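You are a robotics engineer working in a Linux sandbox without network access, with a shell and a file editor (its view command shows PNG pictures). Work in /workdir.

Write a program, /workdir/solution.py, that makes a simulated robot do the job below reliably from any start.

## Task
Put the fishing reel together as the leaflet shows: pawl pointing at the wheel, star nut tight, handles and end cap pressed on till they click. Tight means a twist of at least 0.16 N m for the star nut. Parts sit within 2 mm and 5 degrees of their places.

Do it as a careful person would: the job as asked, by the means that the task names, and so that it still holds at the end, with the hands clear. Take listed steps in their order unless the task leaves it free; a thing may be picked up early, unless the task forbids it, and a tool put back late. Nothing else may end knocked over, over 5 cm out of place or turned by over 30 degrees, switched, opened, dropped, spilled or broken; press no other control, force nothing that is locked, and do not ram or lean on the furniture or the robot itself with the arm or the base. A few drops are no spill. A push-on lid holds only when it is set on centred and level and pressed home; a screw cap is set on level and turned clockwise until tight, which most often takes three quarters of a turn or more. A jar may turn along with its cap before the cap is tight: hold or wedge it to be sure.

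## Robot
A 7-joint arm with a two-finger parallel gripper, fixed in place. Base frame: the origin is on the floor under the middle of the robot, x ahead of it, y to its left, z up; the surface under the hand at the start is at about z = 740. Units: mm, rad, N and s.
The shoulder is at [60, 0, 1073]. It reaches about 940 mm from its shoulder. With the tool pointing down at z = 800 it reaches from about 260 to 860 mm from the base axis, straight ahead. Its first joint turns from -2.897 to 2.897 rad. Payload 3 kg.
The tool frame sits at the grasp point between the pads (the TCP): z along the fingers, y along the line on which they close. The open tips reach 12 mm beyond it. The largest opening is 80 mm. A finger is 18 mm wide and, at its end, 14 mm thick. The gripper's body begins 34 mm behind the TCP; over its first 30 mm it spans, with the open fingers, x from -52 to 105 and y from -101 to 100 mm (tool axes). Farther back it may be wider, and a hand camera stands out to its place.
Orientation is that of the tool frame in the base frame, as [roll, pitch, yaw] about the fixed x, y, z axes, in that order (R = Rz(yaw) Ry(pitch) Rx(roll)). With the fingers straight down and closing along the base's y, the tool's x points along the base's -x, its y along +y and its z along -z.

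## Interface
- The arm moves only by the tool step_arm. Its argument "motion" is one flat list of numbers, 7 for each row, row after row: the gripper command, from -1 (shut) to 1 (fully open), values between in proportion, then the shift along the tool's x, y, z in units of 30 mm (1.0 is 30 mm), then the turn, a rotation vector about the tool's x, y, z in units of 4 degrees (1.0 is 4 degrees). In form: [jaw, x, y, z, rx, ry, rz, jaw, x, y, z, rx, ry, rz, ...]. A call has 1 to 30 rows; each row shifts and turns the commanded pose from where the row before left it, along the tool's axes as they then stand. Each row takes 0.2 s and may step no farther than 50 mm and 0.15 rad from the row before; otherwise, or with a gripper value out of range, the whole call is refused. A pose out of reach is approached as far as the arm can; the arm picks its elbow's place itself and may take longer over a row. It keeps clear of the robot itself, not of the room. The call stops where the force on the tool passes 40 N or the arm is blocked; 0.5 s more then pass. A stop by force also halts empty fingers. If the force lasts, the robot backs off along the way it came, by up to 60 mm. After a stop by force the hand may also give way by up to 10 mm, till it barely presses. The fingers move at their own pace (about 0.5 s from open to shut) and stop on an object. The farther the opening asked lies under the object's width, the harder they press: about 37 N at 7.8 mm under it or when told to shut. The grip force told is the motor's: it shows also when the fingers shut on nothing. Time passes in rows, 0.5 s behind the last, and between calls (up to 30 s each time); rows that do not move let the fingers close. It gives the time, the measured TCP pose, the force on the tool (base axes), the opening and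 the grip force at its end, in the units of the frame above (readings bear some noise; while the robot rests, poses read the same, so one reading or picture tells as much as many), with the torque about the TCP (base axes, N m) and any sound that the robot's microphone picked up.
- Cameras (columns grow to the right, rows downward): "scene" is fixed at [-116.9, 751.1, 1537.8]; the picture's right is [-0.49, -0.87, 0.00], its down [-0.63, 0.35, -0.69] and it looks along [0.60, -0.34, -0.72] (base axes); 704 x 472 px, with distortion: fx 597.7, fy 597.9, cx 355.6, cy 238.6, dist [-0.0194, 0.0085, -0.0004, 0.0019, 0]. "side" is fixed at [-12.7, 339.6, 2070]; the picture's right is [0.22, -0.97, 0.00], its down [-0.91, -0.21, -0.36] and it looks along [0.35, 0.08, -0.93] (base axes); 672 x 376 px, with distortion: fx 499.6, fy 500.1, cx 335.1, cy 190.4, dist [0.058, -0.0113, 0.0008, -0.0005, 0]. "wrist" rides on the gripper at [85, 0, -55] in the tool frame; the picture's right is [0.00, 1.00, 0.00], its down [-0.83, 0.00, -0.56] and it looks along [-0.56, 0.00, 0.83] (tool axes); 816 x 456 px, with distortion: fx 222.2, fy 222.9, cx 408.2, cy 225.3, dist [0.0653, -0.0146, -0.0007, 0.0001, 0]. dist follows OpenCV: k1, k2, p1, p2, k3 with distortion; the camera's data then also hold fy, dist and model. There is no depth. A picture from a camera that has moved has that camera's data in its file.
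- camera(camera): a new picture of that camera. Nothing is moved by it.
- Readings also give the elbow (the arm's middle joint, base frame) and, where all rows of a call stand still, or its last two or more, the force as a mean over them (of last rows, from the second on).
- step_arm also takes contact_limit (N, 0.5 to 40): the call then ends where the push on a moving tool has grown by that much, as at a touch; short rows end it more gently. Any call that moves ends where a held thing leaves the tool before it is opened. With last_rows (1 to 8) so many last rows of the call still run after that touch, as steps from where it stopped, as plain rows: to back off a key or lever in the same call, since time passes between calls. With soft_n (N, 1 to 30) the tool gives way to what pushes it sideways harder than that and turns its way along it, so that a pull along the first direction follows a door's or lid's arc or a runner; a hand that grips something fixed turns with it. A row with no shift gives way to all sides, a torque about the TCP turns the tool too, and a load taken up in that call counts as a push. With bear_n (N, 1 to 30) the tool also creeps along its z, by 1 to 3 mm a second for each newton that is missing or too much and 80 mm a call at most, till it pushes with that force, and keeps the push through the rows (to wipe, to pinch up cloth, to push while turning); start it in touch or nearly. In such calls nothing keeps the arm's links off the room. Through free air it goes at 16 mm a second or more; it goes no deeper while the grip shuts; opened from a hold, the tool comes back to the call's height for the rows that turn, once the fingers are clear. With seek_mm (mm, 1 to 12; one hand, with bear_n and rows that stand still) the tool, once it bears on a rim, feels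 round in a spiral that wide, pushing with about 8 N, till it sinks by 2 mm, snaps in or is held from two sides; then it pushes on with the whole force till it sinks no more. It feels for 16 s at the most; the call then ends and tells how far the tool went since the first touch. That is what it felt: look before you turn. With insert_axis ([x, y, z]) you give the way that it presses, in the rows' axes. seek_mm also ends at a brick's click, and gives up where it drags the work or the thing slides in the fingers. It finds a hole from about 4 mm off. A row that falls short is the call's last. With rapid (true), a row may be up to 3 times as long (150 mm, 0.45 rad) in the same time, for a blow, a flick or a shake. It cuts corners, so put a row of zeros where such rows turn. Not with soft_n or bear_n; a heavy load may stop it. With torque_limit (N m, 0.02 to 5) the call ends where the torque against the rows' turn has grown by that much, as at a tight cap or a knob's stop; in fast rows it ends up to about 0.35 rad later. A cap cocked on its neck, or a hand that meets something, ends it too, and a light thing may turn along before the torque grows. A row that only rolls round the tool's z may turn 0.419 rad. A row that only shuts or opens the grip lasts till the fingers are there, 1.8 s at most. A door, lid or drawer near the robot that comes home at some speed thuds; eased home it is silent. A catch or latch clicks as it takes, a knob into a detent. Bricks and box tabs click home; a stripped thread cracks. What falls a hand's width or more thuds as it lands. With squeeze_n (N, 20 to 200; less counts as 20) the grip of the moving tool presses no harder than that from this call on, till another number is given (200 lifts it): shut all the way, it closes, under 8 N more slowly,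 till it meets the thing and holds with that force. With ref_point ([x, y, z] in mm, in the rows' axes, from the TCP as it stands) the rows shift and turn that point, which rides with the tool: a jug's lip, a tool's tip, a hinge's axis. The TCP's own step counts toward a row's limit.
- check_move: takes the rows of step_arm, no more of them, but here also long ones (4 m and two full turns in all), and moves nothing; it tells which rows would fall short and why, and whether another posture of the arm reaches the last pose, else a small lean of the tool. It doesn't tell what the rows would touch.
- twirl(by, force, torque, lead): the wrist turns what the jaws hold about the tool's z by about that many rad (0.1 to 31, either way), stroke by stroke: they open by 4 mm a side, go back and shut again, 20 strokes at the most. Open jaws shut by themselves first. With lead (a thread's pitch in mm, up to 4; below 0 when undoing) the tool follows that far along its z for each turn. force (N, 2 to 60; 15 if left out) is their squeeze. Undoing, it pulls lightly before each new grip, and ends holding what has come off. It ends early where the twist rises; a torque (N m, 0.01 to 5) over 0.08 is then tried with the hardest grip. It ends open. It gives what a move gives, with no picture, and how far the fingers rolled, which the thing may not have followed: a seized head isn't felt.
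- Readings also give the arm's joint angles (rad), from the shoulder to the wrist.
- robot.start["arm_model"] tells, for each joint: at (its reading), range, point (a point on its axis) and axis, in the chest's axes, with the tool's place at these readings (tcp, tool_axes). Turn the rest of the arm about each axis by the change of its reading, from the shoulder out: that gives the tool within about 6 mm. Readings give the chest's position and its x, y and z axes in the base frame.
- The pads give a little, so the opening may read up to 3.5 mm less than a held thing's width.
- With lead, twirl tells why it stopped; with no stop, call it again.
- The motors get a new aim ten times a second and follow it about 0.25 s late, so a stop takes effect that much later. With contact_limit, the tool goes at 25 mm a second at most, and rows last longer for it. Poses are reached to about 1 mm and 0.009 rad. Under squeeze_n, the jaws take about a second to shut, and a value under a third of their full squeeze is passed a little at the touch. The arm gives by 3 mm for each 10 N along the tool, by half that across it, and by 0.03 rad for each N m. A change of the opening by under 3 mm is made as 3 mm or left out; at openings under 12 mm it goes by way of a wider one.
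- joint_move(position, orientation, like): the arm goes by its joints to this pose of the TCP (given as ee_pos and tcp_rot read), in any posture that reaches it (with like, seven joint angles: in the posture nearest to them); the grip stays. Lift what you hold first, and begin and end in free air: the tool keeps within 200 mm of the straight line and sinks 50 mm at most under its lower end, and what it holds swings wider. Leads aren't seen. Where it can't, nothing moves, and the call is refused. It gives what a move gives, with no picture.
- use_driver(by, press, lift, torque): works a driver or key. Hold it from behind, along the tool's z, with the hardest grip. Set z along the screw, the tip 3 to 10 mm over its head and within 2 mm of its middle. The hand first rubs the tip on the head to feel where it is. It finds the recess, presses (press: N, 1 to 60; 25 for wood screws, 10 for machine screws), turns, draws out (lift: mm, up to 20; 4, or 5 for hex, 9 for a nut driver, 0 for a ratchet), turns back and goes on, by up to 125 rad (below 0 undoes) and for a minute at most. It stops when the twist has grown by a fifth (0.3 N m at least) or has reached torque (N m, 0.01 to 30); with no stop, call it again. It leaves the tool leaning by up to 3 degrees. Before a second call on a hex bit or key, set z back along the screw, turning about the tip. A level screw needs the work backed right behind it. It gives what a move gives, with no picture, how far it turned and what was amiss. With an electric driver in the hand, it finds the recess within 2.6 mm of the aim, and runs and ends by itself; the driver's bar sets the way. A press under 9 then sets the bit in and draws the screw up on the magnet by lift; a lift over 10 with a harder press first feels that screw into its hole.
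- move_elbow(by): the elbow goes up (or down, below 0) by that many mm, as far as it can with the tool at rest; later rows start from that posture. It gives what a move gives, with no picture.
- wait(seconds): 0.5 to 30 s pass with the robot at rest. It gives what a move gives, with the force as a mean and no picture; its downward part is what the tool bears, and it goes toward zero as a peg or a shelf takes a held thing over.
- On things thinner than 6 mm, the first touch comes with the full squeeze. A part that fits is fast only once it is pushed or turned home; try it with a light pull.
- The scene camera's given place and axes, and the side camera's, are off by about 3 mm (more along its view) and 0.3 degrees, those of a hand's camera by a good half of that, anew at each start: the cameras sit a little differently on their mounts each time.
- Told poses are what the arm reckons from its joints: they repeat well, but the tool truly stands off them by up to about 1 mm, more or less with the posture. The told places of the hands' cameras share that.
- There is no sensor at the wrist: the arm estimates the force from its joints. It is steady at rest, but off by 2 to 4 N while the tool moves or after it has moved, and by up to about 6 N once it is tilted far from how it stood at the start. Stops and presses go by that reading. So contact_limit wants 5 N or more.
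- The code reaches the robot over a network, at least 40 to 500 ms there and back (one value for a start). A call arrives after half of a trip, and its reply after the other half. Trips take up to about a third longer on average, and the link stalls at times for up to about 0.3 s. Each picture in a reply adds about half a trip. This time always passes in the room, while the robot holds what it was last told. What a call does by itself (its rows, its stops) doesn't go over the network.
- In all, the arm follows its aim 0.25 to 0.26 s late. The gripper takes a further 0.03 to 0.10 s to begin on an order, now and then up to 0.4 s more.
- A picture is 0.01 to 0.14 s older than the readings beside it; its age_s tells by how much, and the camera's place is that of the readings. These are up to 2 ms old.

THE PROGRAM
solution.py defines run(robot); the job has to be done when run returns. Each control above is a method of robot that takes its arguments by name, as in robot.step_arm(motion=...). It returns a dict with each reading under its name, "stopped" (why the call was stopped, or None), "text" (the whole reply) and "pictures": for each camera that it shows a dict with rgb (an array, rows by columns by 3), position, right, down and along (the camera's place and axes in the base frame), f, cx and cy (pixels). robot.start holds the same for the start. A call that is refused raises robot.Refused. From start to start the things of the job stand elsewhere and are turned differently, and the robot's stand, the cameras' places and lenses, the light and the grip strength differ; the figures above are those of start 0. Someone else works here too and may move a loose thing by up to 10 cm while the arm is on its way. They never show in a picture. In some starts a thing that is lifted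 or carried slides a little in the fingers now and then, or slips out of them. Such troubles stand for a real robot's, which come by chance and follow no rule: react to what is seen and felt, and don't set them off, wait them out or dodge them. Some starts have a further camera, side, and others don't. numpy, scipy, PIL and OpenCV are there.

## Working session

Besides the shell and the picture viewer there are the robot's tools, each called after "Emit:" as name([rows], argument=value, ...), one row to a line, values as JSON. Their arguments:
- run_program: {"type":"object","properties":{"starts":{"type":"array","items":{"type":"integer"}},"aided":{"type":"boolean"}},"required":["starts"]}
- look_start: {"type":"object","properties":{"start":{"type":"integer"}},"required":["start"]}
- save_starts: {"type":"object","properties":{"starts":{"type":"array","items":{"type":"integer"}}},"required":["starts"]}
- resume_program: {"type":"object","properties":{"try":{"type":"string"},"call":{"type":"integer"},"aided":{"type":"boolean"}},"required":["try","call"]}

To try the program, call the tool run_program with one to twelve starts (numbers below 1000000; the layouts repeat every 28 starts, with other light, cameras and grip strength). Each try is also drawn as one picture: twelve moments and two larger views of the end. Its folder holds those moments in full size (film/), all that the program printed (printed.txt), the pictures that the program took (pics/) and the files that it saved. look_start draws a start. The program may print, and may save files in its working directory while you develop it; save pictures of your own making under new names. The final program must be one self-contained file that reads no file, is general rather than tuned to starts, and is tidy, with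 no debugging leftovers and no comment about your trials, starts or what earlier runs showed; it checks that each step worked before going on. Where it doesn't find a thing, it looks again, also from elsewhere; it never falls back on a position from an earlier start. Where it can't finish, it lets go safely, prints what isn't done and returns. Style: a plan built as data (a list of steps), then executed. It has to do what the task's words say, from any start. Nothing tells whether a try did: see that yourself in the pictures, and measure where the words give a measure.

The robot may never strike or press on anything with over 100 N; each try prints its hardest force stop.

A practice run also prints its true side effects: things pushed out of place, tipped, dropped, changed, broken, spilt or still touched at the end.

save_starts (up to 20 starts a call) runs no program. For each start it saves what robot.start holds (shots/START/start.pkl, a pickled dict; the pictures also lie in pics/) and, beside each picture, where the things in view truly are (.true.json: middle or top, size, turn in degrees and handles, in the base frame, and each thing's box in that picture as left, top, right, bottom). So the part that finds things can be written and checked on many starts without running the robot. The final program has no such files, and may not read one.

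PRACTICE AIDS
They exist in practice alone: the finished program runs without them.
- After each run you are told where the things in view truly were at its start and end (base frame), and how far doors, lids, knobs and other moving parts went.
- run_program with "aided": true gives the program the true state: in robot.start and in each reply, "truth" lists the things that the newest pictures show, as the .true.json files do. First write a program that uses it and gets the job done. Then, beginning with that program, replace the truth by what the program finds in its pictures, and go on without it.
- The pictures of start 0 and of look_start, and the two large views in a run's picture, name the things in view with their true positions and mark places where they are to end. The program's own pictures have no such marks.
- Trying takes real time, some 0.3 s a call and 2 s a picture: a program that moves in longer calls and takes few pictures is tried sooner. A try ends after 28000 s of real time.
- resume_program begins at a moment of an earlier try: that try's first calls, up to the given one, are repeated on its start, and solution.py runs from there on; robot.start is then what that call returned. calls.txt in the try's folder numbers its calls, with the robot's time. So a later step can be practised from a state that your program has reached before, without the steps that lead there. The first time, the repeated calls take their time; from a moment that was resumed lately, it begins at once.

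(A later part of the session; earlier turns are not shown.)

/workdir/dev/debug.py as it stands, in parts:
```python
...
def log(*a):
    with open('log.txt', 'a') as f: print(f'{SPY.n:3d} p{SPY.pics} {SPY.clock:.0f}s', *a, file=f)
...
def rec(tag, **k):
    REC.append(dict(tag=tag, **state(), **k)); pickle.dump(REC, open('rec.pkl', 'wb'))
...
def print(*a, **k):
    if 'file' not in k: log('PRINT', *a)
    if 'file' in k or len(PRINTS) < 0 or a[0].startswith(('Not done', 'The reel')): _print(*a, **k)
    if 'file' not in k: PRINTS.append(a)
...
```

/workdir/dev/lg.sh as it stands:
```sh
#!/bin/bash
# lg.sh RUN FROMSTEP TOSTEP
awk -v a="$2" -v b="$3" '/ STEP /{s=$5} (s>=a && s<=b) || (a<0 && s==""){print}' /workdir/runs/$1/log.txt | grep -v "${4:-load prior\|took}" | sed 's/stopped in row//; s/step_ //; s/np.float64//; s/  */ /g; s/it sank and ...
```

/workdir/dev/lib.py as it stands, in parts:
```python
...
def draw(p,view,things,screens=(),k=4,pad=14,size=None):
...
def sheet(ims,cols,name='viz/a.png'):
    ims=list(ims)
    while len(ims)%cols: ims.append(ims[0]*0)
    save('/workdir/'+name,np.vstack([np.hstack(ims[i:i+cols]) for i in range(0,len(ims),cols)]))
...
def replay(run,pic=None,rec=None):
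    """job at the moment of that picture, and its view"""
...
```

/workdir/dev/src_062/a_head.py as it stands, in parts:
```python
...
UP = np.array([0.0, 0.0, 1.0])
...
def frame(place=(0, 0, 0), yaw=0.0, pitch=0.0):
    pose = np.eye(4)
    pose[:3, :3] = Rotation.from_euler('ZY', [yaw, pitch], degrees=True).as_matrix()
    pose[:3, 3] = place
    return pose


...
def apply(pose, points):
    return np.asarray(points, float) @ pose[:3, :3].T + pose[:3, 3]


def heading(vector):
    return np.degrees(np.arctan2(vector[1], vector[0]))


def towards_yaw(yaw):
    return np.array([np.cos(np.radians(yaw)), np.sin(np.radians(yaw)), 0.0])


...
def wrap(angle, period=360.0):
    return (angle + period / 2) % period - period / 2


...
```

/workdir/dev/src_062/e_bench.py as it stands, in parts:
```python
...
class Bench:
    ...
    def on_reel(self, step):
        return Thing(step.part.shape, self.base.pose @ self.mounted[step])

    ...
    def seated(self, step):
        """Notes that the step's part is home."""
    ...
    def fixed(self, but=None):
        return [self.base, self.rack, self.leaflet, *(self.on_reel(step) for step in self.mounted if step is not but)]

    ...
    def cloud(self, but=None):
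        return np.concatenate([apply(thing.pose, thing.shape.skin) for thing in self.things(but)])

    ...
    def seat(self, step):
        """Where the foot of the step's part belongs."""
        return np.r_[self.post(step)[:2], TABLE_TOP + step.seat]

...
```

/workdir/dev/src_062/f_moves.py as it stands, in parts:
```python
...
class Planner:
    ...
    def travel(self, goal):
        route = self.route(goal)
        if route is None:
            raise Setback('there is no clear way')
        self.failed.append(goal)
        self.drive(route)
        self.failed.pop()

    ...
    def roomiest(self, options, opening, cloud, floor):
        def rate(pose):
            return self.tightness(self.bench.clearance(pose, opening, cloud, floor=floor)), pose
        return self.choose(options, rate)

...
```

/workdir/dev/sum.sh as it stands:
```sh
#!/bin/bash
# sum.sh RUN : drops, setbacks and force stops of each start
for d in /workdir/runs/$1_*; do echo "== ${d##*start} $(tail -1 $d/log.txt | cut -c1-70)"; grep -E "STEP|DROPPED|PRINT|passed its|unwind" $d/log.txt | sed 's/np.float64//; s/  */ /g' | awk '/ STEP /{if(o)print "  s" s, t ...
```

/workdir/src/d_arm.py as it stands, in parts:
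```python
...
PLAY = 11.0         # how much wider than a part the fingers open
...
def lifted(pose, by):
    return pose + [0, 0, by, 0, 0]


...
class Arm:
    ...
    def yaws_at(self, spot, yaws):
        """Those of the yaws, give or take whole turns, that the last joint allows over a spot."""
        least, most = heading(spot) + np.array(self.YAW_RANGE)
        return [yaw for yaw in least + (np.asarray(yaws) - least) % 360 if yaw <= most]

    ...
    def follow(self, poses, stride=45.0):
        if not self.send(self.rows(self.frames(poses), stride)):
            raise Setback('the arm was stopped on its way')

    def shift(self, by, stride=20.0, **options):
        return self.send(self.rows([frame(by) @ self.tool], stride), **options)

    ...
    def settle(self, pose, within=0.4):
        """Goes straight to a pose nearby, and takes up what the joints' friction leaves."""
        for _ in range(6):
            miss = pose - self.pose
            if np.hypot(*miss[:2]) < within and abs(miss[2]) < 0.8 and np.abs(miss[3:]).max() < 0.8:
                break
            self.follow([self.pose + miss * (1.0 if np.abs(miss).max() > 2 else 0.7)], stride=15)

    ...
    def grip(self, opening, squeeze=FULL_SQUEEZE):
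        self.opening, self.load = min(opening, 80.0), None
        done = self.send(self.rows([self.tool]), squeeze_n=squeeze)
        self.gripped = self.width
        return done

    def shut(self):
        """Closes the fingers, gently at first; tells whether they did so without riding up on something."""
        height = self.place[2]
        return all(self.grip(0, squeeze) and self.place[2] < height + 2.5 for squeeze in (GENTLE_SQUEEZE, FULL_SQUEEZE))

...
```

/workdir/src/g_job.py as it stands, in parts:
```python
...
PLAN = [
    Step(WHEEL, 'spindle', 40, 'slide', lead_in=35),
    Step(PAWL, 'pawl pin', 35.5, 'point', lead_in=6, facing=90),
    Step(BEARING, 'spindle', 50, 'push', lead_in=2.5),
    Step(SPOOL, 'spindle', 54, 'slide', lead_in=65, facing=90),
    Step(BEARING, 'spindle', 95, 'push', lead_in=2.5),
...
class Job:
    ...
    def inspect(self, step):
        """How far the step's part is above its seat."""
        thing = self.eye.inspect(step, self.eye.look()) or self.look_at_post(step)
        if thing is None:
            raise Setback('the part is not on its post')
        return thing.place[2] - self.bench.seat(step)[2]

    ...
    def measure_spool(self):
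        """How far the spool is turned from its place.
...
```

Emit:
run_program(starts=[227,228,229,230,231,232,233,234,235,236,237,238])

```text
start 227: the program ran to its end; ended at 779 s after 407 calls; force stops 0; side effects: none; picture: runs/075_start227/film.png
truly, at the start (base frame, mm): toothed click wheel middle [566.0, 31.0, 745.0], turned 7.0 degrees; ball bearing middle [740.0, 240.0, 759.0], turned -90.0 degrees; wooden spool middle [756.0, -323.0, 763.0], turned 166.0 degrees; ball bearing middle [740.0, 140.0, 759.0], turned -90.0 degrees; leather drag washer middle [746.0, 195.0, 757.0], turned -101.0 degrees; black drag collar middle [562.0, 130.0, 744.0], turned -153.0 degrees; red pawl middle [500.0, 43.0, 746.0], turned 41.0 degrees; star nut middle [361.0, 62.0, 746.0], turned 89.0 degrees; brass end cap middle [434.0, -184.0, 749.0], turned 21.0 degrees; cream handle middle [521.0, -292.0, 751.0], turned -142.0 degrees; cream handle middle [611.0, -357.0, 751.0], turned 102.0 degrees
truly, at the end (base frame, mm): toothed click wheel middle [700.0, -30.0, 785.0], turned 1.0 degrees; ball bearing middle [700.0, -30.0, 794.0], turned -119.0 degrees; wooden spool middle [700.0, -31.0, 818.0], turned -89.0 degrees; ball bearing middle [700.0, -30.0, 839.0], turned -121.0 degrees; leather drag washer middle [700.0, -29.0, 845.0], turned 169.0 degrees; black drag collar middle [700.0, -29.0, 851.0], turned -153.0 degrees; red pawl middle [700.0, -65.0, 782.0], turned -90.0 degrees; star nut middle [700.0, -30.0, 863.0], turned 60.0 degrees; brass end cap middle [700.0, -30.0, 880.0], turned 27.0 degrees; cream handle middle [701.0, -85.0, 840.0], turned -121.0 degrees; cream handle middle [700.0, 23.0, 840.0], turned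 120.0 degrees
The reel is put together.
clock 778.8 real 763 cpu 52

start 228: the program ran to its end; ended at 840 s after 465 calls; force stops 0; side effects: none; picture: runs/075_start228/film.png
truly, at the start (base frame, mm): toothed click wheel middle [340.0, 649.0, 745.0], turned -111.0 degrees; ball bearing middle [354.0, 764.0, 759.0], turned -45.0 degrees; wooden spool middle [697.0, 450.0, 763.0], turned -59.0 degrees; ball bearing middle [424.0, 693.0, 759.0], turned -45.0 degrees; leather drag washer middle [397.0, 734.0, 757.0], turned -41.0 degrees; black drag collar middle [342.0, 471.0, 744.0], turned 96.0 degrees; red pawl middle [278.0, 437.0, 746.0], turned 71.0 degrees; star nut middle [253.0, 808.0, 746.0], turned 146.0 degrees; brass end cap middle [566.0, 338.0, 749.0], turned 167.0 degrees; cream handle middle [482.0, 247.0, 751.0], turned 77.0 degrees; cream handle middle [614.0, 366.0, 751.0], turned 128.0 degrees
truly, at the end (base frame, mm): toothed click wheel middle [517.0, 544.0, 785.0], turned -137.0 degrees; ball bearing middle [516.0, 545.0, 838.0], turned -54.0 degrees; wooden spool middle [517.0, 544.0, 818.0], turned -45.0 degrees; ball bearing middle [516.0, 544.0, 794.0], turned -55.0 degrees; leather drag washer middle [515.0, 544.0, 844.0], turned 73.0 degrees; black drag collar middle [516.0, 545.0, 851.0], turned 101.0 degrees; red pawl middle [541.0, 520.0, 782.0], turned -45.0 degrees; star nut middle [516.0, 544.0, 863.0], turned 111.0 degrees; brass end cap middle [516.0, 544.0, 880.0], turned 176.0 degrees; cream handle middle [554.0, 506.0, 840.0], turned -103.0 degrees; cream handle middle [479.0, 583.0, 839.0], turned 171.0 degrees
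The reel is put together.
clock 840.4 real 779 cpu 58

start 229: the program ran to its end; ended at 846 s after 434 calls; force stops 0; side effects: none; picture: runs/075_start229/film.png
truly, at the start (base frame, mm): toothed click wheel middle [712.0, 249.0, 745.0], turned -58.0 degrees; ball bearing middle [790.0, 390.0, 759.0], turned -90.0 degrees; wooden spool middle [783.0, -123.0, 763.0], turned -175.0 degrees; ball bearing middle [790.0, 290.0, 759.0], turned -90.0 degrees; leather drag washer middle [790.0, 340.0, 757.0], turned -90.0 degrees; black drag collar middle [610.0, 175.0, 744.0], turned 147.0 degrees; red pawl middle [577.0, 258.0, 746.0], turned -164.0 degrees; star nut middle [617.0, 316.0, 746.0], turned -18.0 degrees; brass end cap middle [583.0, -6.0, 749.0], turned 164.0 degrees; cream handle middle [627.0, -19.0, 751.0], turned -106.0 degrees; cream handle middle [479.0, -52.0, 751.0], turned -136.0 degrees
truly, at the end (base frame, mm): toothed click wheel middle [750.0, 119.0, 785.0], turned -120.0 degrees; ball bearing middle [750.0, 120.0, 794.0], turned -93.0 degrees; wooden spool middle [750.0, 120.0, 818.0], turned -89.0 degrees; ball bearing middle [750.0, 120.0, 839.0], turned -111.0 degrees; leather drag washer middle [750.0, 121.0, 845.0], turned -95.0 degrees; black drag collar middle [750.0, 120.0, 851.0], turned 157.0 degrees; red pawl middle [750.0, 85.0, 782.0], turned -91.0 degrees; star nut middle [750.0, 120.0, 862.0], turned -50.0 degrees; brass end cap middle [750.0, 120.0, 880.0], turned 174.0 degrees; cream handle middle [749.0, 174.0, 840.0], turned 100.0 degrees; cream handle middle [751.0, 66.0, 840.0], turned -122.0 degrees
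The reel is put together.
clock 845.6 real 823 cpu 51

start 230: the program ran to its end; ended at 798 s after 450 calls; force stops 0; side effects: none; picture: runs/075_start230/film.png
truly, at the start (base frame, mm): toothed click wheel middle [420.0, 573.0, 745.0], turned 75.0 degrees; ball bearing middle [424.0, 693.0, 759.0], turned -45.0 degrees; wooden spool middle [725.0, 328.0, 763.0], turned 126.0 degrees; ball bearing middle [495.0, 622.0, 759.0], turned -45.0 degrees; leather drag washer middle [472.0, 663.0, 757.0], turned -43.0 degrees; black drag collar middle [341.0, 625.0, 744.0], turned 9.0 degrees; red pawl middle [432.0, 289.0, 746.0], turned -110.0 degrees; star nut middle [291.0, 416.0, 746.0], turned 5.0 degrees; brass end cap middle [507.0, 359.0, 749.0], turned 166.0 degrees; cream handle middle [553.0, 188.0, 751.0], turned -106.0 degrees; cream handle middle [615.0, 211.0, 751.0], turned 96.0 degrees
truly, at the end (base frame, mm): toothed click wheel middle [587.0, 474.0, 785.0], turned 43.0 degrees; ball bearing middle [587.0, 474.0, 839.0], turned -65.0 degrees; wooden spool middle [587.0, 474.0, 818.0], turned 135.0 degrees; ball bearing middle [587.0, 474.0, 794.0], turned -75.0 degrees; leather drag washer middle [586.0, 474.0, 845.0], turned -80.0 degrees; black drag collar middle [587.0, 474.0, 851.0], turned -11.0 degrees; red pawl middle [612.0, 450.0, 782.0], turned -46.0 degrees; star nut middle [587.0, 474.0, 863.0], turned -19.0 degrees; brass end cap middle [587.0, 474.0, 880.0], turned 160.0 degrees; cream handle middle [549.0, 512.0, 840.0], turned 170.0 degrees; cream handle middle [625.0, 435.0, 840.0], turned -81.0 degrees
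The reel is put together.
clock 797.7 real 798 cpu 64

start 231: the program ran to its end; ended at 987 s after 581 calls; force stops 0; side effects: none; picture: runs/075_start231/film.png
truly, at the start (base frame, mm): toothed click wheel middle [505.0, 292.0, 745.0], turned -128.0 degrees; ball bearing middle [690.0, 390.0, 759.0], turned -90.0 degrees; wooden spool middle [382.0, 97.0, 763.0], turned -165.0 degrees; ball bearing middle [690.0, 290.0, 759.0], turned -90.0 degrees; leather drag washer middle [694.0, 342.0, 757.0], turned -91.0 degrees; black drag collar middle [572.0, 448.0, 744.0], turned 72.0 degrees; red pawl middle [413.0, 265.0, 746.0], turned 153.0 degrees; star nut middle [413.0, 448.0, 746.0], turned -64.0 degrees; brass end cap middle [513.0, -28.0, 749.0], turned -14.0 degrees; cream handle middle [541.0, -177.0, 751.0], turned -9.0 degrees; cream handle middle [658.0, -159.0, 751.0], turned -18.0 degrees
truly, at the end (base frame, mm): toothed click wheel middle [650.0, 120.0, 785.0], turned -148.0 degrees; ball bearing middle [650.0, 120.0, 794.0], turned -97.0 degrees; wooden spool middle [650.0, 120.0, 818.0], turned -89.0 degrees; ball bearing middle [650.0, 120.0, 839.0], turned -111.0 degrees; leather drag washer middle [650.0, 121.0, 845.0], turned -97.0 degrees; black drag collar middle [650.0, 120.0, 851.0], turned 51.0 degrees; red pawl middle [650.0, 85.0, 782.0], turned -89.0 degrees; star nut middle [650.0, 120.0, 863.0], turned -109.0 degrees; brass end cap middle [650.0, 120.0, 880.0], turned -3.0 degrees; cream handle middle [650.0, 174.0, 840.0], turned 124.0 degrees; cream handle middle [651.0, 66.0, 840.0], turned -120.0 degrees
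The reel is put together.
clock 987.1 real 871 cpu 74

start 232: the program ran to its end; ended at 904 s after 442 calls; force stops 0; side effects: none; picture: runs/075_start232/film.png
truly, at the start (base frame, mm): toothed click wheel middle [457.0, 555.0, 745.0], turned -169.0 degrees; ball bearing middle [424.0, 693.0, 759.0], turned -45.0 degrees; wooden spool middle [767.0, 353.0, 763.0], turned 82.0 degrees; ball bearing middle [495.0, 622.0, 759.0], turned -45.0 degrees; leather drag washer middle [461.0, 661.0, 757.0], turned -47.0 degrees; black drag collar middle [354.0, 699.0, 744.0], turned 169.0 degrees; red pawl middle [276.0, 493.0, 746.0], turned 64.0 degrees; star nut middle [363.0, 480.0, 746.0], turned 128.0 degrees; brass end cap middle [497.0, 240.0, 749.0], turned 84.0 degrees; cream handle middle [431.0, 307.0, 751.0], turned 99.0 degrees; cream handle middle [618.0, 288.0, 751.0], turned 60.0 degrees
truly, at the end (base frame, mm): toothed click wheel middle [587.0, 474.0, 785.0], turned 174.0 degrees; ball bearing middle [587.0, 474.0, 839.0], turned -80.0 degrees; wooden spool middle [587.0, 473.0, 818.0], turned 134.0 degrees; ball bearing middle [587.0, 473.0, 794.0], turned -66.0 degrees; leather drag washer middle [587.0, 474.0, 845.0], turned -66.0 degrees; black drag collar middle [587.0, 474.0, 851.0], turned 179.0 degrees; red pawl middle [611.0, 450.0, 782.0], turned -47.0 degrees; star nut middle [587.0, 474.0, 863.0], turned 101.0 degrees; brass end cap middle [587.0, 474.0, 880.0], turned 84.0 degrees; cream handle middle [625.0, 435.0, 840.0], turned -60.0 degrees; cream handle middle [549.0, 512.0, 840.0], turned -164.0 degrees
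The reel is put together.
clock 904.0 real 837 cpu 53

start 233: the program ran to its end; ended at 897 s after 433 calls; force stops 0; side effects: none; picture: runs/075_start233/film.png
truly, at the start (base frame, mm): toothed click wheel middle [521.0, 114.0, 745.0], turned -42.0 degrees; ball bearing middle [740.0, 290.0, 759.0], turned -90.0 degrees; wooden spool middle [739.0, -163.0, 763.0], turned -3.0 degrees; ball bearing middle [740.0, 190.0, 759.0], turned -90.0 degrees; leather drag washer middle [749.0, 238.0, 757.0], turned -81.0 degrees; black drag collar middle [673.0, 364.0, 744.0], turned 145.0 degrees; red pawl middle [457.0, 120.0, 746.0], turned 30.0 degrees; star nut middle [483.0, 197.0, 746.0], turned -103.0 degrees; brass end cap middle [614.0, -94.0, 749.0], turned -114.0 degrees; cream handle middle [478.0, -31.0, 751.0], turned 166.0 degrees; cream handle middle [582.0, -248.0, 751.0], turned 86.0 degrees
truly, at the end (base frame, mm): toothed click wheel middle [700.0, 20.0, 785.0], turned -60.0 degrees; ball bearing middle [700.0, 20.0, 839.0], turned -97.0 degrees; wooden spool middle [700.0, 21.0, 818.0], turned -90.0 degrees; ball bearing middle [700.0, 20.0, 794.0], turned -109.0 degrees; leather drag washer middle [700.0, 20.0, 845.0], turned -89.0 degrees; black drag collar middle [700.0, 21.0, 851.0], turned 121.0 degrees; red pawl middle [700.0, -15.0, 782.0], turned -90.0 degrees; star nut middle [700.0, 20.0, 863.0], turned -110.0 degrees; brass end cap middle [700.0, 20.0, 880.0], turned -165.0 degrees; cream handle middle [700.0, 75.0, 840.0], turned 120.0 degrees; cream handle middle [699.0, -33.0, 840.0], turned -119.0 degrees
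The reel is put together.
clock 896.7 real 883 cpu 57

start 234: the program ran to its end; ended at 955 s after 560 calls; force stops 0; side effects: none; picture: runs/075_start234/film.png
truly, at the start (base frame, mm): toothed click wheel middle [311.0, 676.0, 745.0], turned 19.0 degrees; ball bearing middle [318.0, 799.0, 759.0], turned -45.0 degrees; wooden spool middle [709.0, 411.0, 763.0], turned 17.0 degrees; ball bearing middle [389.0, 728.0, 759.0], turned -45.0 degrees; leather drag washer middle [357.0, 765.0, 757.0], turned -42.0 degrees; black drag collar middle [253.0, 749.0, 744.0], turned 61.0 degrees; red pawl middle [319.0, 611.0, 746.0], turned 44.0 degrees; star nut middle [229.0, 625.0, 746.0], turned 27.0 degrees; brass end cap middle [573.0, 478.0, 749.0], turned -123.0 degrees; cream handle middle [496.0, 359.0, 751.0], turned 140.0 degrees; cream handle middle [552.0, 274.0, 751.0], turned -158.0 degrees
truly, at the end (base frame, mm): toothed click wheel middle [481.0, 580.0, 785.0], turned -6.0 degrees; ball bearing middle [481.0, 580.0, 838.0], turned -53.0 degrees; wooden spool middle [481.0, 580.0, 817.0], turned -43.0 degrees; ball bearing middle [481.0, 580.0, 794.0], turned -53.0 degrees; leather drag washer middle [481.0, 580.0, 844.0], turned -53.0 degrees; black drag collar middle [481.0, 580.0, 851.0], turned 40.0 degrees; red pawl middle [505.0, 555.0, 782.0], turned -46.0 degrees; star nut middle [481.0, 580.0, 863.0], turned -10.0 degrees; brass end cap middle [481.0, 580.0, 880.0], turned 167.0 degrees; cream handle middle [442.0, 617.0, 840.0], turned -177.0 degrees; cream handle middle [521.0, 543.0, 840.0], turned -79.0 degrees
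The reel is put together.
clock 955.4 real 894 cpu 61

start 235: the program ran to its end; ended at 778 s after 414 calls; force stops 0; side effects: none; picture: runs/075_start235/film.png
truly, at the start (base frame, mm): toothed click wheel middle [484.0, 104.0, 745.0], turned -102.0 degrees; ball bearing middle [690.0, 290.0, 759.0], turned -90.0 degrees; wooden spool middle [580.0, -294.0, 763.0], turned -16.0 degrees; ball bearing middle [690.0, 190.0, 759.0], turned -90.0 degrees; leather drag washer middle [695.0, 246.0, 756.0], turned -90.0 degrees; black drag collar middle [521.0, 182.0, 744.0], turned 43.0 degrees; red pawl middle [385.0, 191.0, 746.0], turned 38.0 degrees; star nut middle [477.0, 310.0, 746.0], turned -147.0 degrees; brass end cap middle [649.0, -104.0, 749.0], turned 133.0 degrees; cream handle middle [526.0, -157.0, 751.0], turned -52.0 degrees; cream handle middle [442.0, -306.0, 751.0], turned 22.0 degrees
truly, at the end (base frame, mm): toothed click wheel middle [650.0, 20.0, 785.0], turned -109.0 degrees; ball bearing middle [650.0, 20.0, 794.0], turned -110.0 degrees; wooden spool middle [650.0, 20.0, 818.0], turned -90.0 degrees; ball bearing middle [650.0, 20.0, 839.0], turned -110.0 degrees; leather drag washer middle [650.0, 21.0, 845.0], turned -170.0 degrees; black drag collar middle [650.0, 20.0, 851.0], turned 37.0 degrees; red pawl middle [651.0, -15.0, 782.0], turned -92.0 degrees; star nut middle [650.0, 20.0, 862.0], turned -170.0 degrees; brass end cap middle [650.0, 20.0, 880.0], turned 71.0 degrees; cream handle middle [650.0, -34.0, 840.0], turned -111.0 degrees; cream handle middle [651.0, 74.0, 840.0], turned 131.0 degrees
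The reel is put together.
clock 777.6 real 721 cpu 56

start 236: the program ran to its end; ended at 859 s after 452 calls; force stops 0; side effects: none; picture: runs/075_start236/film.png
truly, at the start (base frame, mm): toothed click wheel middle [651.0, 227.0, 745.0], turned 49.0 degrees; ball bearing middle [740.0, 290.0, 759.0], turned -90.0 degrees; wooden spool middle [704.0, -322.0, 763.0], turned 95.0 degrees; ball bearing middle [740.0, 190.0, 759.0], turned -90.0 degrees; leather drag washer middle [754.0, 245.0, 757.0], turned -84.0 degrees; black drag collar middle [824.0, 97.0, 744.0], turned -89.0 degrees; red pawl middle [573.0, 80.0, 746.0], turned 158.0 degrees; star nut middle [474.0, 265.0, 746.0], turned 32.0 degrees; brass end cap middle [660.0, -177.0, 749.0], turned -70.0 degrees; cream handle middle [600.0, -200.0, 751.0], turned 100.0 degrees; cream handle middle [462.0, -247.0, 751.0], turned 19.0 degrees
truly, at the end (base frame, mm): toothed click wheel middle [700.0, 20.0, 785.0], turned 29.0 degrees; ball bearing middle [700.0, 20.0, 839.0], turned -74.0 degrees; wooden spool middle [700.0, 20.0, 817.0], turned 89.0 degrees; ball bearing middle [700.0, 20.0, 794.0], turned -95.0 degrees; leather drag washer middle [700.0, 21.0, 845.0], turned -161.0 degrees; black drag collar middle [700.0, 21.0, 851.0], turned -92.0 degrees; red pawl middle [700.0, -15.0, 782.0], turned -89.0 degrees; star nut middle [700.0, 20.0, 863.0], turned 10.0 degrees; brass end cap middle [700.0, 20.0, 880.0], turned -66.0 degrees; cream handle middle [701.0, 74.0, 840.0], turned 120.0 degrees; cream handle middle [699.0, -34.0, 840.0], turned -113.0 degrees
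The reel is put together.
clock 858.6 real 823 cpu 61

start 237: the program ran to its end; ended at 862 s after 425 calls; force stops 0; side effects: none; picture: runs/075_start237/film.png
truly, at the start (base frame, mm): toothed click wheel middle [627.0, 135.0, 745.0], turned -171.0 degrees; ball bearing middle [690.0, 240.0, 759.0], turned -90.0 degrees; wooden spool middle [684.0, -317.0, 763.0], turned -165.0 degrees; ball bearing middle [690.0, 140.0, 759.0], turned -90.0 degrees; leather drag washer middle [701.0, 189.0, 757.0], turned -90.0 degrees; black drag collar middle [502.0, 94.0, 744.0], turned 6.0 degrees; red pawl middle [568.0, 113.0, 746.0], turned 86.0 degrees; star nut middle [586.0, 288.0, 746.0], turned -32.0 degrees; brass end cap middle [522.0, -193.0, 749.0], turned -125.0 degrees; cream handle middle [543.0, -306.0, 751.0], turned 22.0 degrees; cream handle middle [450.0, -284.0, 751.0], turned 100.0 degrees
truly, at the end (base frame, mm): toothed click wheel middle [650.0, -30.0, 785.0], turned 173.0 degrees; ball bearing middle [650.0, -30.0, 794.0], turned -121.0 degrees; wooden spool middle [650.0, -30.0, 818.0], turned -90.0 degrees; ball bearing middle [650.0, -30.0, 839.0], turned -121.0 degrees; leather drag washer middle [650.0, -29.0, 845.0], turned -106.0 degrees; black drag collar middle [650.0, -30.0, 851.0], turned 5.0 degrees; red pawl middle [650.0, -64.0, 782.0], turned -87.0 degrees; star nut middle [650.0, -30.0, 863.0], turned -61.0 degrees; brass end cap middle [650.0, -30.0, 880.0], turned -105.0 degrees; cream handle middle [650.0, -84.0, 840.0], turned -142.0 degrees; cream handle middle [649.0, 24.0, 840.0], turned 126.0 degrees
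The reel is put together.
clock 861.8 real 811 cpu 54

start 238: the program ran to its end; ended at 771 s after 420 calls; force stops 0; side effects: none; picture: runs/075_start238/film.png
truly, at the start (base frame, mm): toothed click wheel middle [584.0, 219.0, 745.0], turned -81.0 degrees; ball bearing middle [740.0, 340.0, 759.0], turned -90.0 degrees; wooden spool middle [644.0, -309.0, 763.0], turned -23.0 degrees; ball bearing middle [740.0, 240.0, 759.0], turned -90.0 degrees; leather drag washer middle [740.0, 290.0, 757.0], turned -90.0 degrees; black drag collar middle [668.0, 234.0, 744.0], turned 158.0 degrees; red pawl middle [512.0, 232.0, 746.0], turned 119.0 degrees; star nut middle [650.0, 482.0, 746.0], turned 131.0 degrees; brass end cap middle [694.0, -81.0, 749.0], turned 56.0 degrees; cream handle middle [582.0, -15.0, 751.0], turned 159.0 degrees; cream handle middle [605.0, -154.0, 751.0], turned -49.0 degrees
truly, at the end (base frame, mm): toothed click wheel middle [700.0, 70.0, 785.0], turned -96.0 degrees; ball bearing middle [700.0, 70.0, 839.0], turned -110.0 degrees; wooden spool middle [700.0, 70.0, 818.0], turned 91.0 degrees; ball bearing middle [700.0, 70.0, 794.0], turned -108.0 degrees; leather drag washer middle [700.0, 71.0, 845.0], turned -95.0 degrees; black drag collar middle [700.0, 70.0, 851.0], turned -173.0 degrees; red pawl middle [700.0, 35.0, 782.0], turned -89.0 degrees; star nut middle [700.0, 70.0, 862.0], turned 130.0 degrees; brass end cap middle [700.0, 70.0, 880.0], turned 3.0 degrees; cream handle middle [701.0, 16.0, 840.0], turned -99.0 degrees; cream handle middle [700.0, 124.0, 840.0], turned 122.0 degrees
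The reel is put together.
clock 770.8 real 759 cpu 54
```

```bash
cd /workdir && dev/sum.sh 075; grep -h -B1 "pressed" runs/075_*/log.txt | grep step_ | sed 's/.*F \[//; s/\].*w/ /' | awk '{l=sqrt($1*$1+$2*$2); s+=l; if(l>m)m=l; n++} END{print "lateral mean",s/n,"max",m,n}'; grep -h -B1 "pressed" runs/061_*/log.txt | grep step_ | sed 's/.*F \[//; s/\].*w/ /' | awk '{l=sqrt($1*$1+$2*$2); s+=l; if(l>m)m=l; n++} END{print "before: lateral mean",s/n,"max",m,n}'; echo; grep -E "spool \[|STEP (8|9|10)|pressed" runs/075_start234/log.txt | tail -32 | cut -c1-100;  echo; W=170 dev/lg.sh 075_start237 1 2 | tail -22
```

```text
== 227 407 p62 779s PRINT The reel is put together.
== 228 465 p64 840s PRINT The reel is put together.
  s5 324s-399s  washer slipped out of ;
== 229 434 p64 846s PRINT The reel is put together.
== 230 450 p69 798s PRINT The reel is put together.
  s3 175s-234s  spool slipped out of t;
== 231 581 p82 987s PRINT The reel is put together.
  s1 78s-204s  pawl slipped out of th;
  s1 288s-494s  part does not point th;
== 232 442 p64 904s PRINT The reel is put together.
== 233 433 p68 897s PRINT The reel is put together.
== 234 560 p77 955s PRINT The reel is put together.
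  s10 752s-955s  spool does not stay tu;
== 235 414 p62 778s PRINT The reel is put together.
== 236 452 p67 859s PRINT The reel is put together.
== 237 425 p63 862s PRINT The reel is put together.
== 238 420 p61 771s PRINT The reel is put together.
lateral mean 3.88484 max 9.1022 72
before: lateral mean 6.0554 max 17.1207 72

136 p22 209s   pressed 12.5
151 p22 232s   pressed -0.1
215 p30 334s   pressed -0.7
298 p43 612s STEP 8 handle on the right pin
314 p45 635s   spool [0.8 0.5] [90.0] []
340 p48 668s   pressed -0.6
345 p50 672s   spool [0.5 0.4] [91.0] []
345 p50 672s STEP 9 handle on the left pin
360 p52 697s   spool [0.8 0.7] [88.9] []
363 p53 700s   spool [0.8 0.5] [90.8] []
366 p54 704s   spool [0.8 0.7] [88.9] []
369 p55 708s   spool [0.8 0.4] [89.7] []
397 p58 744s   pressed -1.3
402 p60 748s   spool [0.7 0.8] [91.6] []
405 p61 752s   spool [0.8 0.7] [91.5] []
405 p61 752s STEP 10 end cap on the spindle
437 p65 796s   pressed 0.5
441 p67 800s   spool [0.8 0.7] [91.6] []
455 p68 820s   spool [0.8 0.8] [91.6] []
469 p69 839s   spool [0.8 0.8] [92.4] []
487 p70 860s   spool [0.8 0.8] [92.6] []
507 p72 884s   pressed 0.4
511 p74 888s   spool [0.8 0.7] [92.7] []
528 p75 911s   spool [0.8 0.8] [92.2] []
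543 p76 930s   spool [0.8 0.8] [92.9] []
558 p77 950s   spool [0.8 0.8] [91.6] []

 88 p17 159s seek from [-0.1 -0.2 -1.6]
 89 p17 165s [651.1 -29.4 890.2] F [-1.7 -1.5 1.5] w 25.3 3: SANK 
 90 p17 167s [651.1 -29.4 890.1] F [-2.5 -1.2 2.2] w 25.3 8: TOUCH 
 91 p18 167s load [0.89, 0.91] [-0.3 0.3 13.9] [651.3 -29.1 880.2] lean 1
 91 p18 167s release [ 0.7 0.2 -3.8]
 94 p19 170s base [650.7 -29.3 740. ] 0.1
 94 p19 170s inspect 0.92 86.8 [650.8 -28.9 880.8] lean 1
 95 p19 170s plan pressing [650.7 -29.3 849. 0. 0. ] 
 98 p19 180s [651.2 -29.9 858. ] F [-5.9 -0.1 20.9] w 15.2 
 99 p19 181s pressed 9.0
100 p19 181s plan pressing [652.7 -27.6 812.8 40. -47. ] 
103 p19 193s [655.3 -27.8 828.5] F [-1.7 0.9 21.5] w 15.2 
104 p19 194s [655.3 -27.8 822.9] F [-2.4 0. 23.5] w 15.2 
105 p19 196s [655.3 -27.8 820.3] F [-4.5 0.6 22.7] w 15.2 
106 p19 196s [655.1 -27.7 818.7] F [-0.3 0.2 21.1] w 15.2 
107 p19 198s [655.4 -27.8 816.4] F [-2.3 0.3 23.4] w 15.2 
108 p19 198s [655.2 -27.9 814.6] F [-2.2 2.2 21.8] w 15.2 
109 p19 200s [655.3 -27.8 813.4] F [-4.8 1.1 26. ] w 15.2 
110 p19 200s [655.2 -28. 812. ] F [-1.4 0.2 25.2] w 15.2 
111 p19 202s [655.5 -28.3 811.9] F [-2.6 -0.7 30. ] w 15.4 
112 p19 202s [655.7 -28.4 811.9] F [-4.8 -0.7 35.1] w 15.6 
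113 p19 205s pressed -0.9
```

```bash
cd /workdir && awk '$1>=437' runs/075_start234/log.txt | cut -c1-130 | grep -v " base \| plan viewing"; echo; awk '$3+0>=288 && $3+0<=500' runs/075_start231/log.txt | cut -c1-150 | grep -v " base "
```

```text
437 p65 796s   pressed 0.5
438 p66 796s   inspect 0.72 1.3 [480.3 579.3 881.3] lean 1
441 p67 800s   spool [0.8 0.7] [91.6] []
455 p68 820s   spool [0.8 0.8] [91.6] []
469 p69 839s   spool [0.8 0.8] [92.4] []
487 p70 860s   spool [0.8 0.8] [92.6] []
496 p70 872s PRINT end cap on the spindle: the spool does not stay turned as the leaflet shows
500 p71 878s   inspect 0.74 0.6 [480.5 579.5 880.6] lean 1
501 p72 878s   inspect 0.72 0.5 [480.6 579.4 880.5] lean 1
502 p72 878s   plan pressing [480.2 579.8 901.   50.    0. ] 
507 p72 884s   pressed 0.4
508 p73 884s   inspect 0.72 0.9 [480.5 579.5 880.9] lean 1
511 p74 888s   spool [0.8 0.7] [92.7] []
528 p75 911s   spool [0.8 0.8] [92.2] []
543 p76 930s   spool [0.8 0.8] [92.9] []
558 p77 950s   spool [0.8 0.8] [91.6] []
560 p77 955s PRINT The reel is put together.

189 p25 288s   pressed -1.3
189 p25 288s STEP 3 spool on the spindle
190 p25 288s   plan grasp [689.6 288.4 767.9  30.   -4. ] (True,)
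190 p25 288s STEP 1 pawl on the pawl pin
191 p25 288s   plan viewing [649.6  77.7 861.5 -90.    0. ] 
194 p26 295s   inspect 0.62 None None
194 p26 295s   plan grasp None (True,)
195 p26 295s   plan grasp [649.6  77.7 807.6   0.  -44. ] (False,)
199 p27 305s   measure pawl 1 0.87 [650.3  84.3 781. ] lean 0
200 p27 305s   plan grasp [650.2  77.8 795.8  88.9  30. ] (True,)
204 p28 315s   measure pawl 2 0.81 [649.1  85.2 781. ] lean 0
205 p28 315s   plan grasp [648.9  78.7 795.8  88.7  30. ] (True,)
211 p28 325s   took w 13.4
212 p28 325s   plan mounting [649.9  77.8 796.4  90.1  30. ] 
216 p29 331s   load prior [10.6  0.  18. ]
216 p29 331s   load [0.43, 0.54] [10.2  0.8 17.2] [649.6  83.6 815. ] lean 0
222 p29 339s    step_ [649.7  78.1 795.7] F [ 1.7 -0.1  0.8] w 13.4 stopped in row 3: TOUCH  
223 p30 339s   load prior [10.2  0.8 17.2]
223 p30 339s   load [0.6, 0.52] [10.1  0.7 17. ] [649.2  84.5 781.9] lean 1
223 p30 339s   release [-0.1  0.3 -9.5]
226 p31 342s   inspect 0.67 0.2 [649.7  84.3 781.6] lean 1
237 p32 355s   inspect 0.7 0.5 [649.6  84.3 781.9] lean 1
247 p33 368s   inspect 0.75 -0.1 [647.6  84.3 781.3] lean 1
261 p34 383s   inspect 0.7 0.1 [649.7  84.3 781.6] lean 0
271 p35 396s   inspect 0.72 0.0 [648.3  84.4 781.5] lean 1
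281 p36 409s   inspect 0.78 0.4 [649.1  84.5 781.9] lean 1
291 p37 422s   inspect 0.71 0.2 [648.2  84.5 781.6] lean 1
301 p38 434s   inspect 0.77 0.2 [649.6  84.4 781.7] lean 0
301 p38 434s PRINT pawl on the pawl pin: the part does not point the right way
302 p38 434s   plan viewing [649.2  77.9 936.5  30.    0. ] 
305 p39 441s   inspect 0.66 1.3 [650.2  84.2 782.8] lean 0
306 p40 441s   inspect 0.64 0.8 [650.3  84.1 782.3] lean 0
315 p41 455s   inspect 0.65 0.3 [649.   83.9 781.8] lean 1
316 p41 455s   plan grasp [381.7  95.  785.4  15.2 -12. ] (True,)
319 p42 462s   measure spool 1 0.84 [382.1  96.6 763.6] lean 0
320 p42 462s   plan grasp [382.1  96.6 786.1  15.4 -12. ] (True,)
327 p42 472s   took w 41.9
328 p42 472s   plan mounting [649.1 118.7 849.   89.5 -11.9] 
331 p43 479s   load prior [-9.7  0.  45.1]
331 p43 479s   load [0.72, 0.72] [-9.7  1.  44.9] [648.4 118.4 925. ] lean 0
337 p44 491s   load prior [-9.7  1.  44.9]
337 p44 491s   load [0.68, 0.67] [-10.6   0.9  44.7] [648.9 119.7 826.3] lean 1
337 p44 491s   release [-0.6 42.8 17.3]
340 p45 494s   inspect 0.73 -0.2 [649.3 119.8 817.3] lean 0
340 p45 494s STEP 4 bearing on the spindle
341 p45 494s   plan grasp [689.6 288.4 767.9  30.   -4. ] (True,)
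```

```bash
cd /workdir && cat > dev/exp.py <<'EOF'
def experiment(j):
    arm, bench = j.arm, j.bench
    bench.seated(PLAN[10]); step = PLAN[9]
    def show(tag):
        d = arm.place - bench.base.place; t = towards_yaw(heading(d) + 90)
        log(tag, 'angle', round(wrap(heading(d) - bench.base.yaw - 90, 180), 2), 'r', round(np.hypot(*d[:2]), 1), 'Ft', round(arm.force @ t, 1), 'F', arm.force, 'w', arm.width)
    for trial in range(4):
        turn = j.measure_spool(); log('TURN', round(turn, 2))
        if trial == 3: break
        if trial == 1: turn = turn - 2
        arm.opening = step.part.width + PLAY
        spot = bench.seat(step) + UP * step.part.hold
        options = [(0, np.r_[spot, yaw, 0]) for yaw in arm.yaws_at(spot, range(0, 360, 15))]
        grasp = j.planner.roomiest(options, arm.opening, bench.cloud(step), spot[2] - 12); log('grasp', grasp, 'base yaw', bench.base.yaw)
        j.planner.travel(lifted(grasp, 30)); arm.settle(grasp); show('settled')
        arm.shut(); show('shut')
        arc = [np.r_[apply(frame(bench.base.place, back), arm.place - bench.base.place), grasp[3:]] for back in np.linspace(0, -turn, int(abs(turn) / 4) + 2)[1:]]
        arm.follow(arc, stride=2); show('followed')
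        arm.settle(arc[-1]); show('settled again')
        arm.grip(step.part.width + PLAY); show('open')
        arm.shift(UP * 45)
EOF
python3 dev/resume.py 075_start234 67 dev/exp.py; cat > dev/t72.py <<'EOF'
from lib import *
R=pickle.load(open('/workdir/runs/075_start231/rec.pkl','rb'))
for r in R:
    if r['tag']=='look' and (15<=r['pic']<=21 or 30<=r['pic']<=42) and 1 in r['mounted']:
        P=r['mounted'][1]; print(r['pic'],r['call'],r['step'],'yaw',round(heading(P[:3,0]),1),P[:3,3],'base',r['base'][:2,3],round(heading(r['base'][:3,0]),1),np.round(r['reading']['ee_pos']))
EOF
cd dev && OMP_NUM_THREADS=1 python3 t72.py; grep -n "def replay" -A22 lib.py
```

```text
call 441
21 132 1 yaw 88.6 [ -0.05 -41.3   35.9 ] base [649.05 119.19] -0.1 [650.  77. 830.]
31 226 1 yaw 88.1 [ -0.06 -41.41  35.96] base [649.12 119.39] -0.1 [649.  77. 831.]
32 237 1 yaw 85.7 [  0.02 -41.66  35.7 ] base [649.22 119.44] -0.1 [649.  78. 829.]
33 247 1 yaw 82.7 [ -0.37 -41.63  35.98] base [649.23 119.47] -0.1 [649.  78. 830.]
34 261 1 yaw 102.2 [ -0.15 -41.64  35.37] base [649.26 119.47] -0.1 [648.  77. 830.]
35 271 1 yaw 80.1 [ -0.62 -41.61  35.61] base [649.17 119.49] 0.0 [648.  77. 831.]
36 281 1 yaw 94.7 [ -0.44 -41.69  35.54] base [649.43 119.52] -0.2 [649.  78. 830.]
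37 291 1 yaw 85.9 [ -0.61 -41.63  35.93] base [649.25 119.56] -0.2 [649.  78. 829.]
38 301 1 yaw 95.9 [ -0.22 -41.63  35.71] base [649.14 119.58] -0.1 [648.  77. 830.]
39 305 1 yaw 81.8 [ -0.53 -41.64  35.68] base [649.19 119.59] -0.0 [649.  77. 937.]
40 306 1 yaw 82.4 [ -0.24 -41.26  36.83] base [649.56 119.  ] -0.0 [649.  77. 937.]
41 315 1 yaw 82.4 [ -0.21 -41.28  36.27] base [649.6  118.97] -0.0 [650.  78. 831.]
42 319 1 yaw 90.7 [ -0.  -41.7  35.5] base [649.1  118.99] -0.1 [382.  95. 842.]
87:def replay(run,pic=None,rec=None):
88-    """job at the moment of that picture, and its view"""
89-    d=glob.glob(f'/workdir/runs/{run}')[0]
90-    r=rec or [r for r in pickle.load(open(d+'/rec.pkl','rb')) if r['tag']=='look' and r['pic']==pic][0]
91-    j=Job.__new__(Job); j.arm=FakeArm(r); b=j.bench=Bench(); j.eye=Eye(j.arm,b); j.planner=Planner(j.arm,b); j.r=r
92-    if r['base'] is not None:
93-        b.base,b.rack,b.leaflet=(Thing(k.shape,r[n]) for k,n in ((BASE,'base'),(RACK,'rack'),(LEAFLET,'leaflet')))
94-    b.table_outline=r['outline']; b.loose={KN[n]:[Thing(KN[n].shape,p) for p in v] for n,v in r['loose'].items()}; b.mounted={PLAN[i]:p for i,p in r['mounted'].items()}
95-    j.eye.shift,j.eye.table_tone=r['shift'],r['tone']; b.home=[PLAN[i] for i in r.get('home',range(r['step'] or 0))]; b.fallen={KN[n] for n in r.get('fallen',[])}; j.eye.base_fits=r.get('fits',3)
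96-    f=sorted(glob.glob(d+'/pics/*_wrist.png'),key=lambda f:int(f.split('/')[-1].split('_')[0]))[r['pic']]
97-    j.arm.pic=loadpic(f); v=j.eye.look(); v.p=j.arm.pic; j.step=PLAN[r['step']] if r['step'] is not None else None
98-    return j,v
99-def recs(run): return pickle.load(open(glob.glob(f'/workdir/runs/{run}')[0]+'/rec.pkl','rb'))
```

Emit:
resume_program(try="runs/075_start234", call=441)

```text
start 234: the program ran to its end; ended at 874 s after 57 calls; force stops 0; side effects: none; picture: runs/076_start234/film.png
truly, at the start (base frame, mm): toothed click wheel middle [311.0, 676.0, 745.0], turned 19.0 degrees; ball bearing middle [318.0, 799.0, 759.0], turned -45.0 degrees; wooden spool middle [709.0, 411.0, 763.0], turned 17.0 degrees; ball bearing middle [389.0, 728.0, 759.0], turned -45.0 degrees; leather drag washer middle [357.0, 765.0, 757.0], turned -42.0 degrees; black drag collar middle [253.0, 749.0, 744.0], turned 61.0 degrees; red pawl middle [319.0, 611.0, 746.0], turned 44.0 degrees; star nut middle [229.0, 625.0, 746.0], turned 27.0 degrees; brass end cap middle [573.0, 478.0, 749.0], turned -123.0 degrees; cream handle middle [496.0, 359.0, 751.0], turned 140.0 degrees; cream handle middle [552.0, 274.0, 751.0], turned -158.0 degrees
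truly, at the end (base frame, mm): toothed click wheel middle [481.0, 580.0, 785.0], turned -6.0 degrees; ball bearing middle [481.0, 580.0, 838.0], turned -53.0 degrees; wooden spool middle [482.0, 580.0, 818.0], turned -43.0 degrees; ball bearing middle [481.0, 580.0, 794.0], turned -53.0 degrees; leather drag washer middle [481.0, 580.0, 844.0], turned -53.0 degrees; black drag collar middle [481.0, 580.0, 851.0], turned 40.0 degrees; red pawl middle [505.0, 555.0, 782.0], turned -46.0 degrees; star nut middle [481.0, 580.0, 863.0], turned -10.0 degrees; brass end cap middle [481.0, 580.0, 880.0], turned 167.0 degrees; cream handle middle [442.0, 617.0, 840.0], turned 177.0 degrees; cream handle middle [521.0, 543.0, 840.0], turned -79.0 degrees; reel leaflet middle [596.0, 772.0, 873.0], turned -43.0 degrees
clock 873.7 real 76 cpu 7
```

```bash
cd /workdir && grep -v " base \[\| plan viewing" runs/076_start234/log.txt | cut -c1-150; cat > dev/t73.py <<'EOF'
from lib import *
ims=[]
for pic in (26,31,32,33,34,35,36,37):
    j,v=replay('075_start231',pic); st=PLAN[1]
    old=j.bench.on_reel(st); t=j.eye.inspect(st,v)
    print(pic, t and round(t.yaw-j.bench.base.yaw,1), np.round(j.arm.pose,1), j.arm.width)
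    ims.append(draw(v.p,v,[t or old],j.bench.fixed(st),size=320,pad=22))
sheet(ims,4)
EOF
cd dev && OMP_NUM_THREADS=1 python3 t73.py
```

```text
  3 p1 804s   spool [0.8 0.8] [91.6] []
  3 p1 804s TURN 1.61
  4 p1 804s grasp [440.9 617.  846.5 105.    0. ] base yaw 44.882913474043285
  7 p1 810s settled angle 1.41 r 54.2 Ft -0.9 F [ 0.2  1.1 -1.3] w 32.8
  9 p1 813s shut angle 1.35 r 53.7 Ft -1.0 F [ 0.5  0.9 -1.3] w 21.1
 10 p1 814s followed angle 0.21 r 54.3 Ft 0.4 F [-0.9  0.4 -1.3] w 21.1
 11 p1 814s settled again angle -0.32 r 53.6 Ft -0.1 F [-0.8  0.9 -0.7] w 21.1
 12 p1 815s open angle -0.16 r 53.6 Ft -0.5 F [-0.   0.8 -1.1] w 33.0
 17 p2 822s   spool [0.8 0.8] [91.2] []
 17 p2 822s TURN 1.22
 18 p2 822s grasp [440.9 617.3 846.5 105.    0. ] base yaw 44.916583357770904
 26 p2 832s settled angle 0.47 r 54.6 Ft 0.2 F [-0.9  0.6 -1.7] w 33.0
 28 p2 835s shut angle 0.48 r 54.4 Ft 0.1 F [-0.7  0.5 -1.7] w 21.3
 29 p2 836s followed angle 1.96 r 54.6 Ft -0.6 F [-0.2  1.  -1.2] w 21.3
 31 p2 838s settled again angle 1.52 r 54.4 Ft 0.6 F [-2.3  1.3 -1.5] w 21.3
 32 p2 838s open angle 0.94 r 53.4 Ft 0.3 F [-1.5  1.  -1.3] w 33.4
 37 p3 845s   spool [0.8 0.8] [93.8] []
 40 p4 849s   spool [0.8 0.7] [93.8] []
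 40 p4 849s TURN 3.84
 41 p4 849s grasp [439.3 615.6 846.5 120.    0. ] base yaw 44.9285554776321
 44 p4 858s settled angle 4.01 r 54.4 Ft -0.5 F [-0.1  0.8 -1.3] w 33.4
 46 p4 860s shut angle 4.08 r 54.5 Ft -0.8 F [ 0.1  0.9 -1.2] w 21.1
 47 p4 861s followed angle 0.81 r 54.4 Ft 1.7 F [-2.2 -0.2 -1.2] w 21.1
 48 p4 862s settled again angle 0.51 r 54.2 Ft 0.8 F [-1.4  0.3 -1.5] w 21.1
 49 p4 863s open angle 0.51 r 54.2 Ft 0.2 F [-0.8  0.5 -1.3] w 33.0
 54 p5 870s   spool [0.8 0.8] [91.8] []
 57 p6 874s   spool [0.8 0.7] [91.9] []
 57 p6 874s TURN 1.88
26 None [650.   77.5 861.9 -89.8   0.1] 59.8
31 85.7 [648.8  77.  830.6  90.   30.2] 25.6
32 82.7 [649.   78.  829.2  89.7  28.2] 25.3
33 102.2 [648.9  78.1 829.6  97.2  28. ] 24.6
34 80.1 [648.2  76.9 830.3  84.9  27.6] 25.3
35 94.7 [648.5  77.3 830.7  94.9  28.1] 24.6
36 85.9 [648.9  77.9 829.9  90.2  28.1] 25.3
37 95.9 [649.4  78.5 829.3  94.3  28.2] 24.6
```

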